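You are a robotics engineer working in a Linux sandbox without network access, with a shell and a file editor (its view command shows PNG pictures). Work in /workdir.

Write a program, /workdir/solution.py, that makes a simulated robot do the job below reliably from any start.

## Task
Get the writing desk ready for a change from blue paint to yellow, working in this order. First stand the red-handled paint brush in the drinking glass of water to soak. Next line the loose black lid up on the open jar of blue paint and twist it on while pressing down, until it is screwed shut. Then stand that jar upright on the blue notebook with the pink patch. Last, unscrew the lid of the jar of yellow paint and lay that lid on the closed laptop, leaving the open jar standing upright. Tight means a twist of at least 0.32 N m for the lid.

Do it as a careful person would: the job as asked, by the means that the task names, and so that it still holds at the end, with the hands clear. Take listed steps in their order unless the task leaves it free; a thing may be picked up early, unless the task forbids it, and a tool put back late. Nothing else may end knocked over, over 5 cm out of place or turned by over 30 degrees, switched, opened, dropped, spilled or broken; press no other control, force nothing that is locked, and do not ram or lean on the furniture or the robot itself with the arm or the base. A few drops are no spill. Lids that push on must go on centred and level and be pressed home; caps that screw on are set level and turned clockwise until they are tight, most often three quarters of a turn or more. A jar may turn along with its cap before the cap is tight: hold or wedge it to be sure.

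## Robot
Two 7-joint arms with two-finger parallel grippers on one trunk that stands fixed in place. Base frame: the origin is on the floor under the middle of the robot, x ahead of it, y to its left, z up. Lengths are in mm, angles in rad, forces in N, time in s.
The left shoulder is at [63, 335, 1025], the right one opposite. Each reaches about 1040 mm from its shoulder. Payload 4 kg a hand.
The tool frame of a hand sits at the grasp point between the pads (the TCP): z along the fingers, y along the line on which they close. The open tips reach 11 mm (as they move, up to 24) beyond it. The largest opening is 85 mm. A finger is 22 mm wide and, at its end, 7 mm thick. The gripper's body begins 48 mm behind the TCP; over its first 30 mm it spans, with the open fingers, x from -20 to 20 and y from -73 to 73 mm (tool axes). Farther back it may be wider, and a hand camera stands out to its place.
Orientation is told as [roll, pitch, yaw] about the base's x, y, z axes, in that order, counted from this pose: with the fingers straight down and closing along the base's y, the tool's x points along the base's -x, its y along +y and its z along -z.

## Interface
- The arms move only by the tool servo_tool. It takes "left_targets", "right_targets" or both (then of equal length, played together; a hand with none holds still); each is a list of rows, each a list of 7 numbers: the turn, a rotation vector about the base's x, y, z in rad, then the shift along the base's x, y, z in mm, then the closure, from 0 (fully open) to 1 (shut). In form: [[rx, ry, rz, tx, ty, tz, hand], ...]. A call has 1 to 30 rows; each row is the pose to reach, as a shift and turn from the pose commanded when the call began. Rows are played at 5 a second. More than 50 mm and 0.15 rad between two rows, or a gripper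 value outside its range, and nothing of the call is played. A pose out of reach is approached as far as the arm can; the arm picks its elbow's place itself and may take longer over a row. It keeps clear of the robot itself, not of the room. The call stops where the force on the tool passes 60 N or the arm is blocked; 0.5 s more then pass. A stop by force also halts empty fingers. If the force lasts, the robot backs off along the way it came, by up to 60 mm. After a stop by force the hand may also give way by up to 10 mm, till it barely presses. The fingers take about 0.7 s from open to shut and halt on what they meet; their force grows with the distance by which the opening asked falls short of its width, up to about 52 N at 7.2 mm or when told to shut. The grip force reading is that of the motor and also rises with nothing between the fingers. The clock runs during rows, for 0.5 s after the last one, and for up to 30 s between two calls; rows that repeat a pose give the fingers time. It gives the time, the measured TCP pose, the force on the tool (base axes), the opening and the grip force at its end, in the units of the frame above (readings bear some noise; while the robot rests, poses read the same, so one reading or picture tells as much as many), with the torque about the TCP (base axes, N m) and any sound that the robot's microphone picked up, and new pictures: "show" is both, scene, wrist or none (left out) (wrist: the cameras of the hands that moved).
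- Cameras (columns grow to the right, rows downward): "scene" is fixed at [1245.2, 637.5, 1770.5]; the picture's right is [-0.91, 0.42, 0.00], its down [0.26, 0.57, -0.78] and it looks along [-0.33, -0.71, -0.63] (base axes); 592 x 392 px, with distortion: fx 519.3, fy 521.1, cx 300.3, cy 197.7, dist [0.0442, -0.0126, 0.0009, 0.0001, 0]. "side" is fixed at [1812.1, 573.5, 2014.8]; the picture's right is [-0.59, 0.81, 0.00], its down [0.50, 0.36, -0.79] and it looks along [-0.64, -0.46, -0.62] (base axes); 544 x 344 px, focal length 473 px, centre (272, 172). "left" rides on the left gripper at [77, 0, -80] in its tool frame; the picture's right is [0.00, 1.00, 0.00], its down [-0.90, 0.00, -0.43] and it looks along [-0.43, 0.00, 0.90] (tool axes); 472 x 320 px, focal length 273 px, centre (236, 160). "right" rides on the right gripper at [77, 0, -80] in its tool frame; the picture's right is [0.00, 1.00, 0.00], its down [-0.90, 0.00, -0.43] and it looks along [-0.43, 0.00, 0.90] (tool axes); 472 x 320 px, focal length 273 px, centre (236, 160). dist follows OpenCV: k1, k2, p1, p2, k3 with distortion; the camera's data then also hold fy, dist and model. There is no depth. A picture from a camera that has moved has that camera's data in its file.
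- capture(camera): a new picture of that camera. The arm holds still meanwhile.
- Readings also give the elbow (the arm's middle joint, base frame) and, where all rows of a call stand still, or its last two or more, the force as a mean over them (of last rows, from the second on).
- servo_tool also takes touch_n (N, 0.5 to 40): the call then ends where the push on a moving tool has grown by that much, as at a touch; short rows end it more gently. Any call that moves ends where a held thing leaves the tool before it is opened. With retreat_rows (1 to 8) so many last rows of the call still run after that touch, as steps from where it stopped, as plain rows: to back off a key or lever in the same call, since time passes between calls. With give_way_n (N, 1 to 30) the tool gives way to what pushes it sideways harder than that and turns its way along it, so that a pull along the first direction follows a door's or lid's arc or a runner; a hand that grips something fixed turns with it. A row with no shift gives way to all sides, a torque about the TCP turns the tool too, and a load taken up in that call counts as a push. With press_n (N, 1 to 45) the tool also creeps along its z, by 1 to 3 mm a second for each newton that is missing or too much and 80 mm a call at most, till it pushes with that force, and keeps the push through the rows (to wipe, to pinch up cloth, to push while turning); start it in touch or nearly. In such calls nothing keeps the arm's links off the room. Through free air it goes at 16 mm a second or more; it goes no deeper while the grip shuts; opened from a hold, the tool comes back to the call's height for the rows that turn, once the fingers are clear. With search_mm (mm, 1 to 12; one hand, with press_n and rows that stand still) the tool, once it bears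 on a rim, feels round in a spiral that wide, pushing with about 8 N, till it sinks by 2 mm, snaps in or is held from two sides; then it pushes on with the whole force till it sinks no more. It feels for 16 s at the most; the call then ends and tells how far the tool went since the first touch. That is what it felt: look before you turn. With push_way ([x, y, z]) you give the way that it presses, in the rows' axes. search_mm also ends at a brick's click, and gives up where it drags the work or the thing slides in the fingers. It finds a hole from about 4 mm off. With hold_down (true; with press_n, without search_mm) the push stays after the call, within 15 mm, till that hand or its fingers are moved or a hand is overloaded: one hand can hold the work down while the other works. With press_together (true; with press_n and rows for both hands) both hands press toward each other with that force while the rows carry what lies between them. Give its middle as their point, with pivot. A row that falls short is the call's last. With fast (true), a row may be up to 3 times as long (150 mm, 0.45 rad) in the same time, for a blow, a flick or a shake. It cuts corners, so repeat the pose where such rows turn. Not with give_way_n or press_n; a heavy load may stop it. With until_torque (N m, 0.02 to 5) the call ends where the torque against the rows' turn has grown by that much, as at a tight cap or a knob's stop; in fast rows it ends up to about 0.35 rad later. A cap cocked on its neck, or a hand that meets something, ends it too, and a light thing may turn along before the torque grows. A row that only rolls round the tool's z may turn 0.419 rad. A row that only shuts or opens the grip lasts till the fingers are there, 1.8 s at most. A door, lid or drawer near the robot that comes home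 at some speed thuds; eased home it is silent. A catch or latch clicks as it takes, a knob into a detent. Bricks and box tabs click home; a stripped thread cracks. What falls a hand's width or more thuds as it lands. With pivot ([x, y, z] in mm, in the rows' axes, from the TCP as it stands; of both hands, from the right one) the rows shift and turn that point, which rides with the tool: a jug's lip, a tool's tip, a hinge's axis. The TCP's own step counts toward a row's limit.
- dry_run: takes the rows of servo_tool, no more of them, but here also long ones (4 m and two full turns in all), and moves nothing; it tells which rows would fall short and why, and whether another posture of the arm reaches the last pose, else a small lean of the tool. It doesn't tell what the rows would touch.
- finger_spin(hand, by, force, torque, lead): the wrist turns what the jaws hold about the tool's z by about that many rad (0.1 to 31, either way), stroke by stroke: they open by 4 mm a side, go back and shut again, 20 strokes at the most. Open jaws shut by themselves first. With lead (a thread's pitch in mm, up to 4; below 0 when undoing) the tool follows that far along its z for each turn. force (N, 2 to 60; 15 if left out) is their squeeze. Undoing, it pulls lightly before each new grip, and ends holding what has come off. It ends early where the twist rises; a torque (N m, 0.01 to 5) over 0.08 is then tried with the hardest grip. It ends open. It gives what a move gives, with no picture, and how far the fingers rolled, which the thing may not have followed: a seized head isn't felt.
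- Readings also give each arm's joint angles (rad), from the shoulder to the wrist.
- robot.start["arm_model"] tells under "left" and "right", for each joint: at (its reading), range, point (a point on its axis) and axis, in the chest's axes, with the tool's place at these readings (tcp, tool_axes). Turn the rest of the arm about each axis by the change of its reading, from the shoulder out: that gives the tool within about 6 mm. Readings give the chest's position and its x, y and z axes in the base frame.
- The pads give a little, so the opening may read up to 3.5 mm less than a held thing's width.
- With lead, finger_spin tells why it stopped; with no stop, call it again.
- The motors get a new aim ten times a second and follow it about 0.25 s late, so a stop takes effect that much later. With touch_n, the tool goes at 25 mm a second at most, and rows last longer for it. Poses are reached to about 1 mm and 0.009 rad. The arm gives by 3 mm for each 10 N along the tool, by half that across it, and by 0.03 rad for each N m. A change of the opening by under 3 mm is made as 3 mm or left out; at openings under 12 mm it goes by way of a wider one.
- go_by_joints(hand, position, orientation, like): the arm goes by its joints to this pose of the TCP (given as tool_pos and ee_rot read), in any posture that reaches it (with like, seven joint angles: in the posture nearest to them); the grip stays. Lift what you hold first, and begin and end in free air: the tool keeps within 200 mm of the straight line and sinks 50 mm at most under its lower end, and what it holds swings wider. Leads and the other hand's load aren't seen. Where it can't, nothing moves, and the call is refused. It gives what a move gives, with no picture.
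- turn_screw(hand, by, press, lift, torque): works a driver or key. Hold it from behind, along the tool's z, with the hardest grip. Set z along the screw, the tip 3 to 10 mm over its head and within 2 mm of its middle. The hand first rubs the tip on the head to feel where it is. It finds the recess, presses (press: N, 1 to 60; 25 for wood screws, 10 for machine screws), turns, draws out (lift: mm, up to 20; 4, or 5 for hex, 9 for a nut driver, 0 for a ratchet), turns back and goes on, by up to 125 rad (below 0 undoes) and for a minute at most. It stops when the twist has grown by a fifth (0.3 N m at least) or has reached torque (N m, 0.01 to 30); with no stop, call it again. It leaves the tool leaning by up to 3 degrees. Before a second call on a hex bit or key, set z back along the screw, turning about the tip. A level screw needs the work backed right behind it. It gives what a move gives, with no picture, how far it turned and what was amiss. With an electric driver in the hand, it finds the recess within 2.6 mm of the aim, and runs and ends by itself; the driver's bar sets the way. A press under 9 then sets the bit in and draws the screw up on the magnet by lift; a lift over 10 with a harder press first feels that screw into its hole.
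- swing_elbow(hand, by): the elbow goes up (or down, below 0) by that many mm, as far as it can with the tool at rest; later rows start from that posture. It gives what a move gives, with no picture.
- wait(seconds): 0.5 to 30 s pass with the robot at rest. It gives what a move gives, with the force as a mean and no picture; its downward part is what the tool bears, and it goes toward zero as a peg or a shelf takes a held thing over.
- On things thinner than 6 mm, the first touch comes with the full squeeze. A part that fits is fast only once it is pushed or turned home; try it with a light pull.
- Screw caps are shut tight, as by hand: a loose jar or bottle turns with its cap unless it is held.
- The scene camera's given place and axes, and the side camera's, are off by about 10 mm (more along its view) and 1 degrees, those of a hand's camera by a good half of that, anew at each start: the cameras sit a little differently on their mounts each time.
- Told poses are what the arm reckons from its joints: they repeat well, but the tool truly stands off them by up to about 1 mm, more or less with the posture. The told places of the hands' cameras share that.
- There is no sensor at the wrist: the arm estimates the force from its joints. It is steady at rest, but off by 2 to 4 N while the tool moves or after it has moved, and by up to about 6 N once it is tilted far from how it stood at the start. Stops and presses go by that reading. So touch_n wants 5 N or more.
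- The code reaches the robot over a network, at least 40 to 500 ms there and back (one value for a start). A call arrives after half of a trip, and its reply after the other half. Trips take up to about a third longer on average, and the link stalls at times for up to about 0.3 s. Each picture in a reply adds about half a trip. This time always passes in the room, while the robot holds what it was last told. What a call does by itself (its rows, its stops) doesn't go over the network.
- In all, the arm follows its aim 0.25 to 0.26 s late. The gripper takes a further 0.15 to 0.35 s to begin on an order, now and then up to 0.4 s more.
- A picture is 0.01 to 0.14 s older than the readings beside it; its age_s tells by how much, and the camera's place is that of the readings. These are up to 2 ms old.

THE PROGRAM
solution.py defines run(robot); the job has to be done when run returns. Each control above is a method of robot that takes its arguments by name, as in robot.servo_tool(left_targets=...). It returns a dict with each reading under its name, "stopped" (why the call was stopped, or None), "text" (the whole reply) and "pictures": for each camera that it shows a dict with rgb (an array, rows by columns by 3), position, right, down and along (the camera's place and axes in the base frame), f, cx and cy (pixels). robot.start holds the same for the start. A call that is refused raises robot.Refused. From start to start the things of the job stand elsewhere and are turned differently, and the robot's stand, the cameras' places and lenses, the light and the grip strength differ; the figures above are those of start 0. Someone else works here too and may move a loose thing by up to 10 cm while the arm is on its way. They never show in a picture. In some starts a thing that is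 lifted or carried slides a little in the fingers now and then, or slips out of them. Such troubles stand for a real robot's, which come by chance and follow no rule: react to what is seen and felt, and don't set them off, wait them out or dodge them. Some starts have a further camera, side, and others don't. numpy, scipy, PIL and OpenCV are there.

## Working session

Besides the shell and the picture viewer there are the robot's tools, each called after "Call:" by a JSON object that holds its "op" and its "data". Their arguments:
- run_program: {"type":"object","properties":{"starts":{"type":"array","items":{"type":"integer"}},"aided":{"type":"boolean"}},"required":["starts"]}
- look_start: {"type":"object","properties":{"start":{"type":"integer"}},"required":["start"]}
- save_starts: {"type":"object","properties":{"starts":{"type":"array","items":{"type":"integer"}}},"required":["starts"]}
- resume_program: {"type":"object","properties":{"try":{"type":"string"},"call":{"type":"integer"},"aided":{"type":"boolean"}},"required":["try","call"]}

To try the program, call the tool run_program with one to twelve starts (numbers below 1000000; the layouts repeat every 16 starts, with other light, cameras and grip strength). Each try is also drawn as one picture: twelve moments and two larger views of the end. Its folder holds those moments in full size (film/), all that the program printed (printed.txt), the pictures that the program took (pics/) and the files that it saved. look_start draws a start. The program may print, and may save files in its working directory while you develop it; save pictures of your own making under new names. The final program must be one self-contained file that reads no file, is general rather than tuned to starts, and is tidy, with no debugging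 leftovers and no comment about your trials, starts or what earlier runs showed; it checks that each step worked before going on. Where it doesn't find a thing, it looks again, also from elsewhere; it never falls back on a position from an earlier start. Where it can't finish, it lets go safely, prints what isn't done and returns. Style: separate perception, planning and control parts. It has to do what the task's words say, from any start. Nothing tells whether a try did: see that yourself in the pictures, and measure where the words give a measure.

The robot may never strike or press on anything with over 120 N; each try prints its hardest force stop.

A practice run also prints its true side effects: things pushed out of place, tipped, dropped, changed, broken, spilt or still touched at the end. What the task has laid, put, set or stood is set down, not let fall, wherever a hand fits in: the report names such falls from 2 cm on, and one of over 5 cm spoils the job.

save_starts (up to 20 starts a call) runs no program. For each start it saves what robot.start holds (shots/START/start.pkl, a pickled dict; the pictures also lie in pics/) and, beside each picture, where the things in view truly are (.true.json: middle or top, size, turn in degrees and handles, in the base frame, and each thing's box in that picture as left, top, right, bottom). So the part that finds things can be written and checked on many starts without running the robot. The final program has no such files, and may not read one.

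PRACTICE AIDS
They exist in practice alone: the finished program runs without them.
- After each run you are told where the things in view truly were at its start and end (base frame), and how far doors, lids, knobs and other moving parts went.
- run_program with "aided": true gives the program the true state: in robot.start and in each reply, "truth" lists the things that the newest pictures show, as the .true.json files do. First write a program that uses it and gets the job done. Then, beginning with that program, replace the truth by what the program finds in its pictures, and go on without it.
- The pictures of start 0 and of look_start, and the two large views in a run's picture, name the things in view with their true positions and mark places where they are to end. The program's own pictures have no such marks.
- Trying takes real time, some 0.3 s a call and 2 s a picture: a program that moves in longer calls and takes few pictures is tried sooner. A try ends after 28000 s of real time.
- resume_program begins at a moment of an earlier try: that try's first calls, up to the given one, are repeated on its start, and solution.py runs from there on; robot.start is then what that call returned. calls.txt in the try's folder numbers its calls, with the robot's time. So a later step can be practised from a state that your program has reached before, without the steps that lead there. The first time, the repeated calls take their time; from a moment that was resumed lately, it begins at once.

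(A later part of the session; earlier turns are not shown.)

View /workdir/view/a.png

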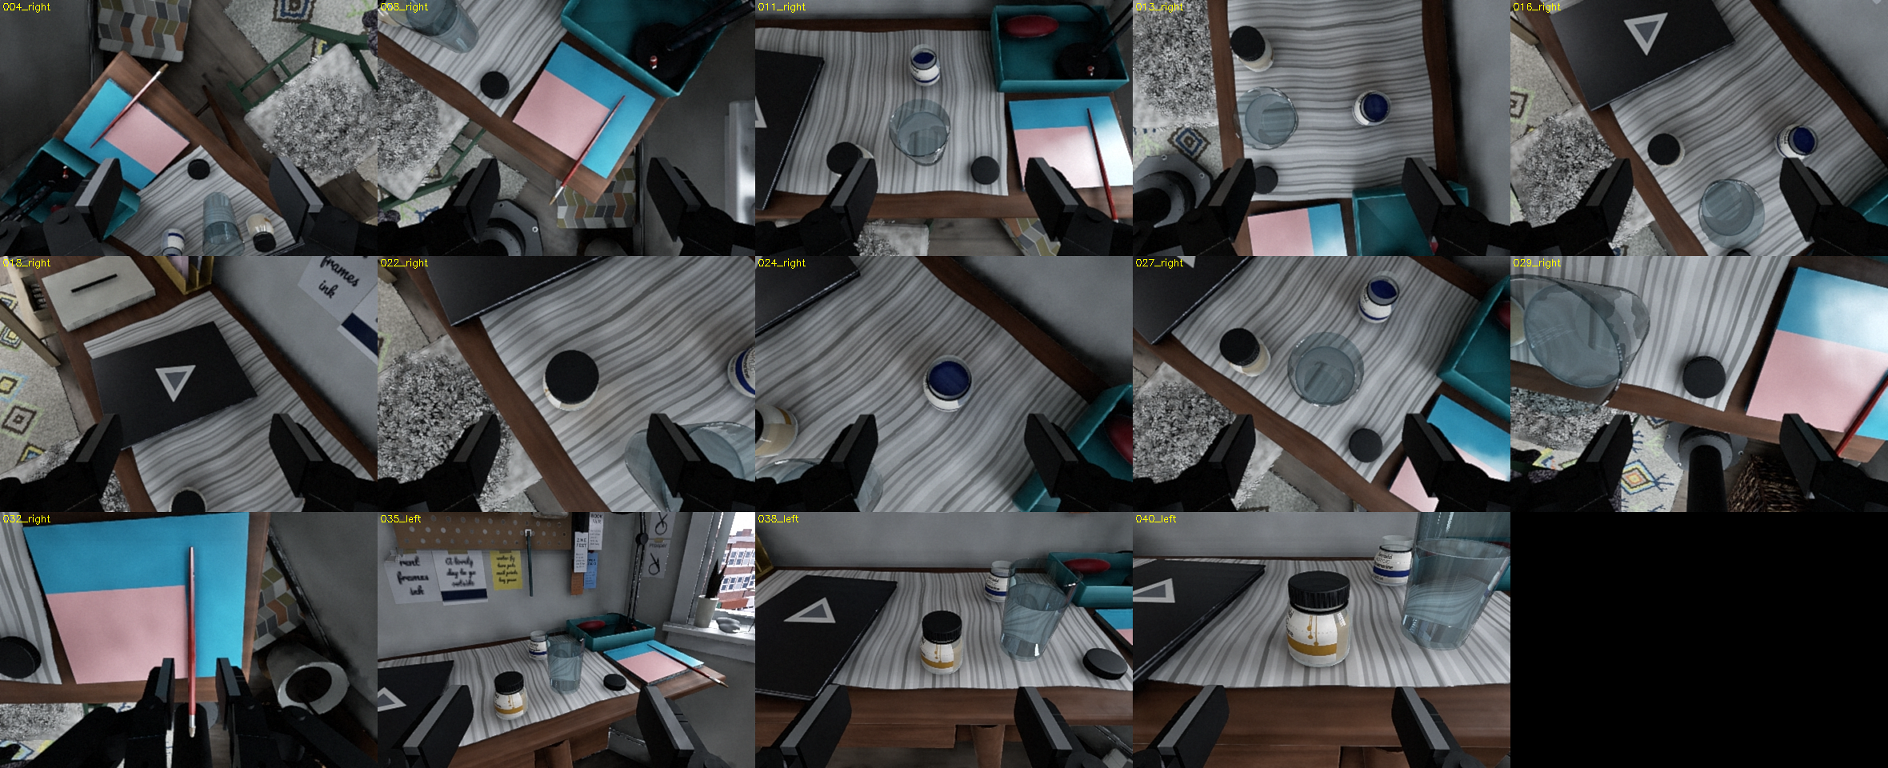

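```bash
cd /workdir; ls; ls dev dev/src runs; cat dev/src/p1_geometry.py
```

```text
dev
pics
runs
shots
solution.py
start0
view
dev:
common.py
e1.py
e2.py
e3.py
e4.py
e5.py
e6.py
e7.py
explib.py
he.py
ov.py
sh.py
src

dev/src:
p1_geometry.py

runs:
002_start0
003_start0
004_start5
005_start7
006_start7
007_start7
008_start0
009_start9
"""Change a writing desk over from blue paint to yellow.

The right hand fetches, sets down and twists; the left hand steadies a jar near the desk's
front edge and lends its camera. The parts below are: geometry, perception, planning, control
and the job itself. Lengths are in mm and angles in rad, in the robot's base frame.
"""
import itertools
from dataclasses import dataclass
from functools import cached_property, lru_cache

import cv2
import numpy as np
from scipy import ndimage, optimize, sparse
from scipy.sparse.csgraph import dijkstra
from scipy.spatial.transform import Rotation

# ======================================================================================
# Geometry: sizes of the things, poses and the desk's frame
# ======================================================================================

DEG = np.pi / 180
UP = np.array([0.0, 0.0, 1.0])

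DESK_Z, MAT_Z, NOTEBOOK_Z, LAPTOP_Z = 760.0, 761.0, 772.0, 778.0  # heights of the tops
DESK_SIZE = (1000.0, 440.0)  # the part of the top that is searched: along, deep
NOTEBOOK_SIZE, LAPTOP_SIZE = (200.0, 170.0), (310.0, 220.0)
LID_RADIUS, LID_HEIGHT = 25.5, 14.3
JAR_RADIUS, JAR_HEIGHT, CAPPED_HEIGHT = 30.0, 68.0, 72.0
BEAD_RADIUS, BEAD_HEIGHT = 24.5, 54.5  # the dark ring under a jar's neck
GLASS_FOOT_RADIUS, GLASS_RIM_RADIUS, GLASS_HEIGHT, GLASS_FLOOR = 29.0, 42.0, 125.0, 9.0
BRUSH_LENGTH, BRUSH_RADIUS = 240.0, 4.2
FULL_OPENING = 85.0


class Trouble(Exception):
    """A step did not go as planned and has to be looked at afresh."""


def unit(vector):
    return vector / np.linalg.norm(vector, axis=-1, keepdims=True)


def length(vector):
    return np.linalg.norm(vector, axis=-1)


def level(heading):
    """The horizontal unit vector(s) of the given heading(s)."""
    heading = np.asarray(heading, float)
    return np.stack([np.cos(heading), np.sin(heading), np.zeros_like(heading)], -1)


def heading_of(vector):
    return np.arctan2(vector[..., 1], vector[..., 0])


def wrapped(angle):
    return (angle + np.pi) % (2 * np.pi) - np.pi


def at_height(point, z):
    point = np.array(point, float)
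    point[..., 2] = z
    return point


def apart(a, b):
    """Horizontal distance."""
    return length((a - b)[..., :2])


def hand_axes(heading, tilt=0.0):
    """Tool axes with the fingers tilted from straight down toward the heading, camera on top."""
    heading, tilt = np.broadcast_arrays(heading, tilt)
    ahead, cos, sin = level(heading), np.cos(tilt)[..., None], np.sin(tilt)[..., None]
    x, z = cos * ahead + sin * UP, sin * ahead - cos * UP
    return np.stack([x, np.cross(z, x), z], -1)


class Pose:
    """One pose of a tool, or an array of them: position p and axes R (as columns)."""

    def __init__(self, p, R):
        shape = np.broadcast_shapes(np.shape(p)[:-1], np.shape(R)[:-2])
        self.p = np.broadcast_to(np.asarray(p, float), shape + (3,))
        self.R = np.broadcast_to(R, shape + (3, 3))
        self.shape = shape

    def __getitem__(self, index):
        return Pose(self.p[index], self.R[index])

    def __len__(self):
        return self.shape[0]

    @staticmethod
    def joined(poses):
        return Pose(np.concatenate([pose.p.reshape(-1, 3) for pose in poses]),
                    np.concatenate([pose.R.reshape(-1, 3, 3) for pose in poses]))

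    @property
    def heading(self):
        return wrapped(heading_of(self.R[..., 1]) + np.pi / 2)

    def shifted(self, shift):
        return Pose(self.p + shift, self.R)

    def backed(self, distance):
        """Drawn back along the fingers."""
        return self.shifted(-distance * self.R[..., 2])

    def turned(self, angle):
        """Turned about the vertical through the tool's point."""
        return Pose(self.p, Rotation.from_rotvec(angle * UP).as_matrix() @ self.R)

    def to_base(self, points):
        return points @ np.swapaxes(self.R, -1, -2) + (self.p[..., None, :] if self.shape else self.p)

    def to_tool(self, points):
        return (points - self.p) @ self.R

    def turn_to(self, other):
        return Rotation.from_matrix(other.R @ self.R.T).as_rotvec()


def sampled(route, step, turn):
    """Poses along the straight legs of a route, without its first one."""
    legs = []
    for a, b in zip(route, route[1:]):
        rotation = a.turn_to(b)
        count = max(1, int(np.ceil(max(length(b.p - a.p) / step, length(rotation) / turn))))
        share = np.arange(1, count + 1)[:, None] / count
        legs.append(Pose(a.p + share * (b.p - a.p), Rotation.from_rotvec(share * rotation).as_matrix() @ a.R))
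    return Pose.joined(legs)


@dataclass
class Desk:
    """The desk's frame: from its front corner at the window, along the front edge and in depth."""
    corner: np.ndarray
    inward: float  # heading from the front edge to the wall

    @property
    def along(self):
        return level(self.inward + np.pi / 2)

    def point(self, along, deep, z=MAT_Z):
        along, deep = np.asarray(along, float)[..., None], np.asarray(deep, float)[..., None]
        return at_height(self.corner + along * self.along + deep * level(self.inward), z)

    def coordinates(self, point):
        return (point - self.corner) @ self.along, (point - self.corner) @ level(self.inward)

    def grid(self, along, deep, step, z=MAT_Z):
        return self.point(*np.meshgrid(np.arange(*along, step), np.arange(*deep, step), indexing="ij"), z)


@dataclass
class Slab:
    """A flat rectangular thing: the middle of its top, the heading of its long side, its size."""
    top: np.ndarray
    heading: float
    size: tuple

    def inset(self, point):
        """How far inside the outline a point lies."""
        offset = point - self.top
        return np.minimum(self.size[0] / 2 - abs(offset @ level(self.heading)),
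                          self.size[1] / 2 - abs(offset @ level(self.heading + np.pi / 2)))


@dataclass
class Brush:
    tip: np.ndarray  # the end of the bristles
    end: np.ndarray  # the end of the handle

    @property
    def axis(self):
        return unit(self.end - self.tip)


@dataclass
class World:
    """Where things were last seen. Round things are given by the middle of their foot."""
    desk: Desk = None
    notebook: Slab = None
    laptop: Slab = None
    brush: Brush = None
    glass: np.ndarray = None
    blue_jar: np.ndarray = None
    yellow_jar: np.ndarray = None
    lid: np.ndarray = None  # the lid that lies loose

    def surface(self, point):
        """The height of what a thing rests on at this place."""
        z = np.full(np.shape(point)[:-1], MAT_Z)
        for slab in (self.notebook, self.laptop):
            if slab is not None:
                z = np.where(slab.inset(point) > 0, slab.top[2], z)
        return z


def tip_reach(opening):
    """How far the finger tips stand beyond the tool's point at this opening."""
    return np.sqrt(57.0 ** 2 - (opening / 2 - 4.9) ** 2) - 32.5


def hand_boxes(opening):
    """The hand's outline as boxes (low corner, high corner) in the tool's frame, fingers first."""
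    tip, half, knuckle = tip_reach(opening), opening / 2, 58.0 + 0.22 * opening
    fingers = [((-11, half, tip - 10), (11, half + 7, tip)),
               ((-11, half, tip - 41), (11, half + 13, tip - 10)),
               ((-17, min(half, 30), -100), (17, knuckle, tip - 41))]
    mirrored = [((a[0], -b[1], a[2]), (b[0], -a[1], b[2])) for a, b in fingers]
    body = [((-20, -30, -95), (20, 30, -48)),  # palm
            ((-62, -18, -132), (-36, 18, -80)),  # connector
            ((66, -17, -125), (102, 17, -86)),  # camera
            ((38, -6, -135), (66, 6, -108)),  # its stalk
            ((38, -46, -200), (88, 46, -138))]  # wrist module
    return np.array(fingers + mirrored + body, float)
```

```bash
cd /workdir; cat dev/e7.py; cat dev/common.py; cat dev/he.py; cat dev/sh.py; cat dev/explib.py
```

```text
def rig_move(robot,side,last,route,step=45,turn=.12,c=0.):
    R=Rotation.from_euler('xyz',last[side+'_ee_rot']).as_matrix()@np.diag([-1.,1,-1]); cur=Pose(last[side+'_tool_pos'],R)
    S=sampled([cur]+route,step,turn)
    for i in range(0,len(S),24):
        R=Rotation.from_euler('xyz',last[side+'_ee_rot']).as_matrix()@np.diag([-1.,1,-1]); cur=Pose(last[side+'_tool_pos'],R)
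        rows=[[*map(float,cur.turn_to(S[k])),*map(float,S[k].p-cur.p),c] for k in range(i,min(i+24,len(S)))]
        last=robot.servo_tool(**{side+'_targets':rows})
    e=length(np.array(last[side+'_tool_pos'])-route[-1].p)
    if e>3 or last['stopped']: print('SHORT',side,np.round(route[-1].p),round(e),last['stopped'],last[side+'_joint angles'])
    return last
def aimed(target,heading,tilt,dist):
    R=hand_axes(heading,tilt); return Pose(target-dist*R@np.array([-.43,0,.903])-R@np.array([77,0,-80.]),R)
def run(robot):
    import pickle
    T=robot.start['truth']; nb=np.array([t for t in T if t['name']=='notebook'][0]['centre'])
    desk=Desk(np.zeros(3),-45*DEG); desk.corner=at_height(nb-120*desk.along-135*level(desk.inward),0)
    data=[]
    def cap(side,last,tag):
        r=robot.capture(camera=side); data.append((tag,side,last[side+'_grip_width'],r['truth']))
    e=Rotation.from_matrix(hand_axes(-50*DEG,80*DEG)@np.diag([-1.,1,-1])).as_euler('xyz')
    last=robot.go_by_joints(hand='left',position=[650.,80.,1050.],orientation=list(map(float,e)),like=[0.6,0.8,0,1.9,0,-0.9,0])
    print(last['left_joint angles'])
    hub=np.array([430,-370,1080.])
    last=rig_move(robot,'right',last,[Pose(hub,hand_axes(-180*DEG))]); cap('right',last,'hub')
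    last=rig_move(robot,'right',last,[Pose(hub,hand_axes(-90*DEG))])
    for (a,b),h,t,d in[((130,100),-10,25,400),((350,170),-45,45,420),((370,200),40,25,400),((520,170),10,35,410),((720,220),15,52,480)]:
        last=rig_move(robot,'right',last,[aimed(desk.point(a,b),h*DEG,t*DEG,d)]); cap('right',last,'survey')
    T=[t for d in data for t in d[3]]
    def find(n,f=lambda t:True): return np.array([t for t in T if t['name']==n and f(t)][-1].get('centre'))
    blue=find('paint jar',lambda t:abs(t['yaw']-135)>.5); yel=find('paint jar',lambda t:abs(t['yaw']-135)<=.5); lid=find('lid',lambda t:t['centre'][2]<790); gl=find('drinking glass')
    last=rig_move(robot,'right',last,[Pose(at_height(yel,990),hand_axes(10*DEG,30*DEG)).shifted(-100*level(10*DEG))])
    for tag,P,h,t,d in[('yellow',yel+[0,0,30],10,35,200),('blue',blue+[0,0,20],0,40,230),('glass',gl,-10,35,290),('lid',lid,-30,0,250)]:
        last=rig_move(robot,'right',last,[aimed(P,h*DEG,t*DEG,d)]); cap('right',last,tag)
    last=rig_move(robot,'right',last,[Pose(desk.point(75,130,900),hand_axes(-45*DEG))],c=0.7); cap('right',last,'brush')
    last=rig_move(robot,'right',last,[Pose(hub,hand_axes(-45*DEG))])
    last=rig_move(robot,'left',last,[Pose(at_height(gl,980)-330*level(-70*DEG),hand_axes(-70*DEG,92*DEG))]); cap('left',last,'obs')
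    last=rig_move(robot,'left',last,[Pose(at_height(yel,900)-170*level(-45*DEG),hand_axes(-45*DEG,75*DEG))]); cap('left',last,'pre')
    last=rig_move(robot,'left',last,[Pose(at_height(yel,810)-110*level(-45*DEG),hand_axes(-45*DEG,80*DEG))]); cap('left',last,'hold')
    pickle.dump(dict(data=data,corner=desk.corner),open('data.pkl','wb'))
import pickle, json, glob, os, numpy as np, cv2
def load(s): return pickle.load(open(f'/workdir/shots/{s}/start.pkl','rb'))
def truth(s):
    out=[]
    for f in sorted(glob.glob(f'/workdir/shots/{s}/pics/*.true.json')):
        for t in json.load(open(f))['things']:
            k=(t['name'],tuple(t.get('centre',t.get('top'))))
            if k not in [o[0] for o in out]: out.append((k,t))
    return [o[1] for o in out]
def sheet(ims,cols,path,scale=1):
    h=max(i.shape[0] for i in ims); w=max(i.shape[1] for i in ims)
    rows=(len(ims)+cols-1)//cols
    S=np.zeros((rows*h,cols*w,3),np.uint8)
    for k,i in enumerate(ims):
        if i.ndim==2: i=np.dstack([i]*3)
        S[k//cols*h:k//cols*h+i.shape[0],k%cols*w:k%cols*w+i.shape[1]]=i
    if scale!=1: S=cv2.resize(S,None,fx=scale,fy=scale,interpolation=cv2.INTER_CUBIC)
    cv2.imwrite(path,S[...,::-1])
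def pic(path):
    d=json.load(open(path[:-4]+'.json')); 
    for k in('position','right','down','along'): d[k]=np.array(d[k])
    d['rgb']=cv2.imread(path)[...,::-1].copy(); return d
def proj(c,P):
    P=np.asarray(P,float)-c['position']; z=P@c['along']
    x,y=P@c['right']/z,P@c['down']/z
    if 'dist' in c:
        k1,k2,p1,p2,_=c['dist']; r=x*x+y*y; g=1+k1*r+k2*r*r
        x,y=x*g+2*p1*x*y+p2*(r+2*x*x), y*g+p1*(r+2*y*y)+2*p2*x*y
    return np.stack([c['cx']+c['f']*x,c['cy']+c.get('fy',c['f'])*y],-1)
def ortho(c,o,a,b,ar,br,res=1.0,grid=None,gamma=1):
    A,Bb=np.meshgrid(np.arange(ar[0],ar[1],res),np.arange(br[0],br[1],res))
    P=np.array(o)+A[...,None]*np.array(a)+Bb[...,None]*np.array(b)
    uv=proj(c,P).astype(np.float32)-0.5
    im=cv2.remap(c['rgb'],uv[...,0],uv[...,1],cv2.INTER_CUBIC)
    if gamma!=1: im=(255*(im/255.)**gamma).astype(np.uint8)
    if grid:
        for x in range(int(np.ceil(ar[0]/grid))*grid,int(ar[1]),grid):
            i=int((x-ar[0])/res); im[:,i]=im[:,i]*0.6+np.array([0,100,0]); cv2.putText(im,str(x),(i+1,10),0,0.33,(255,255,0),1)
        for y in range(int(np.ceil(br[0]/grid))*grid,int(br[1]),grid):
            i=int((y-br[0])/res); im[i]=im[i]*0.6+np.array([0,100,0]); cv2.putText(im,str(y),(1,i-1),0,0.33,(255,255,0),1)
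    return im
from common import *
from scipy.optimize import least_squares
from scipy.spatial.transform import Rotation as Rot
sift=cv2.SIFT_create(contrastThreshold=0.02)
def feats(c):
    g=cv2.cvtColor(c['rgb'],cv2.COLOR_RGB2GRAY); h,w=g.shape
    m=np.full(g.shape,255,np.uint8)
    cv2.fillPoly(m,[np.array([[0,230],[70,185],[165,185],[165,250],[120,320],[0,320]]),np.array([[472,230],[402,185],[307,185],[307,250],[352,320],[472,320]])],0)
    k,d=sift.detectAndCompute(g,m)
    uv=np.array([p.pt for p in k])+OFF
    return np.c_[(uv-[c['cx'],c['cy']])/c['f'],np.ones(len(uv))],d
OFF=0.25
def RC(c): return np.c_[c['right'],c['down'],c['along']]
def corr(c,x):
    R=RC(c); return c['position']+R@x[:3], R@Rot.from_rotvec(x[3:6]*1e-3).as_matrix()
def epi(A,B,a,b):
    (pa,Ra),(pb,Rb)=A,B
    t=pb-pa; t/=np.linalg.norm(t)
    E=Ra.T@np.array([[0,-t[2],t[1]],[t[2],0,-t[0]],[-t[1],t[0],0]])@Rb
    l1=b@E.T; l2=a@E
    return 273*np.sum(a*l1,1)/np.sqrt(l1[:,0]**2+l1[:,1]**2+l2[:,0]**2+l2[:,1]**2)
def calib(cs):
    F=[feats(c) for c in cs]; M=[]
    bf=cv2.BFMatcher()
    for i in range(len(cs)):
        for j in range(i):
            m=[p for p,q in bf.knnMatch(F[i][1],F[j][1],k=2) if p.distance<0.75*q.distance]
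            if not m: continue
            a=F[i][0][[p.queryIdx for p in m]]; b=F[j][0][[p.trainIdx for p in m]]
            ok=abs(epi(corr(cs[i],np.zeros(6)),corr(cs[j],np.zeros(6)),a,b))<8
            if ok.sum()>=8: M.append((i,j,a[ok],b[ok]))
    def res(x):
        P=[corr(c,x) for c in cs]
        return np.concatenate([epi(P[i],P[j],a,b) for i,j,a,b in M]+[x[:3]/20,x[3:]/30])
    x=np.zeros(6)
    for fs in(2,0.5): x=least_squares(res,x,loss='cauchy',f_scale=fs).x
    r=res(x); return x,len(r),np.median(abs(r))
def fix(c,x):
    p,R=corr(c,x); return dict(c,position=p,right=R[:,0],down=R[:,1],along=R[:,2])
if __name__=='__main__':
    np.set_printoptions(precision=2,suppress=True)
    cs=[pic(f) for f in sorted(glob.glob('../runs/003_start0/pics/*right.png'))]
    print(calib(cs)); print(calib(cs[:7])); print(calib(cs[6:])); print(calib(cs[::2])); print(calib(cs[1::2]))
    cs=[pic(f) for f in sorted(glob.glob('../runs/003_start0/pics/*left.png'))]
    print(calib(cs)); print(calib(cs[:5]))
import sys,glob,cv2
from common import *
# usage: sh.py out cols scale files...
out,cols,scale=sys.argv[1],int(sys.argv[2]),float(sys.argv[3])
ims=[]
for f in sys.argv[4:]:
    im=cv2.imread(f)[...,::-1].copy()
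    cv2.putText(im,os.path.basename(f)[:-4],(3,12),0,0.4,(255,255,0),1)
    ims.append(im)
sheet(ims,cols,'/workdir/view/'+out+'.png',scale)
import numpy as np, cv2, pickle, time
from scipy.spatial.transform import Rotation as Rot
R0=np.diag([-1.,1.,-1.])
def rz(a): return Rot.from_rotvec([0,0,a]).as_matrix()
def ry(a): return Rot.from_rotvec([0,a,0]).as_matrix()
def ori(az,tilt): return rz(az)@ry(-tilt)@R0
class B:
    def __init__(s,robot):
        s.r=robot; s.last=robot.start; s.grip={'left':0.,'right':0.}
        for h in s.grip:
            w=s.last[h+'_grip_width']
            s.grip[h]=0. if w>83 else (1. if s.last[h+'_gripper_force']>10 else 1-w/85)
    def pose(s,h):
        return np.array(s.last[h+'_tool_pos']), Rot.from_euler('xyz',s.last[h+'_ee_rot']).as_matrix()@R0
    def rows(s,h,p,R,step=45,rstep=.14,grip=None):
        p0,Ra=s.pose(h)
        rv=Rot.from_matrix(R@Ra.T).as_rotvec(); d=np.array(p)-p0
        n=max(1,int(np.ceil(max(np.linalg.norm(d)/step,np.linalg.norm(rv)/rstep))))
        g=s.grip[h] if grip is None else grip
        return [[*map(float,rv*(k+1)/n),*map(float,d*(k+1)/n),float(g)] for k in range(n)]
    def move(s,h,p,R=None,step=45,rstep=.14,grip=None,verbose=False,**kw):
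        if R is None: R=s.pose(h)[1]
        if grip is not None: s.grip[h]=grip
        while True:
            rows=s.rows(h,p,R,step,rstep)
            s.last=s.r.servo_tool(**{h+'_targets':rows[:30]},**kw)
            if len(rows)<=30 or s.last['stopped']: break
        q,Q=s.pose(h)
        print('move',h,np.round(p,1),'err',np.round(q-p,1),round(Rot.from_matrix(Q@R.T).magnitude(),3),'F',s.last[h+'_ft_force'],'T',s.last[h+'_ft_torque'],'w',s.last[h+'_grip_width'],s.last[h+'_gripper_force'],'stop',s.last['stopped'],'q',s.last[h+'_joint angles'],s.last[h+'_elbow'])
        if verbose: print(s.last['text'])
        return s.last
    def g(s,h,c,n=2):
        s.grip[h]=c
        s.last=s.r.servo_tool(**{h+'_targets':[[0,0,0,0,0,0,float(c)]]*n})
        print('grip',h,c,'w',s.last[h+'_grip_width'],s.last[h+'_gripper_force'],'F',s.last[h+'_ft_force'],s.last['stopped'])
    def cap(s,c):
        r=s.r.capture(camera=c); return r
def extra(r):
    return ' | '.join(l for l in r['text'].split('\n') if not l.startswith(('left_','right_','chest')))
```

```bash
cd /workdir; ls runs/009_start9 runs/009_start9/pics; cd dev; python3 sh.py a 4 1 $(ls ../runs/009_start9/pics/*.png | grep -v '000_s')
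```

```text
runs/009_start9:
calls.txt
data.pkl
film
film.png
pics
printed.txt
solution.py

runs/009_start9/pics:
000_left.json
000_left.png
000_right.json
000_right.png
000_scene.json
000_scene.png
000_side.json
000_side.png
004_right.json
004_right.png
008_right.json
008_right.png
011_right.json
011_right.png
013_right.json
013_right.png
016_right.json
016_right.png
018_right.json
018_right.png
022_right.json
022_right.png
024_right.json
024_right.png
027_right.json
027_right.png
029_right.json
029_right.png
032_right.json
032_right.png
035_left.json
035_left.png
038_left.json
038_left.png
040_left.json
040_left.png
```

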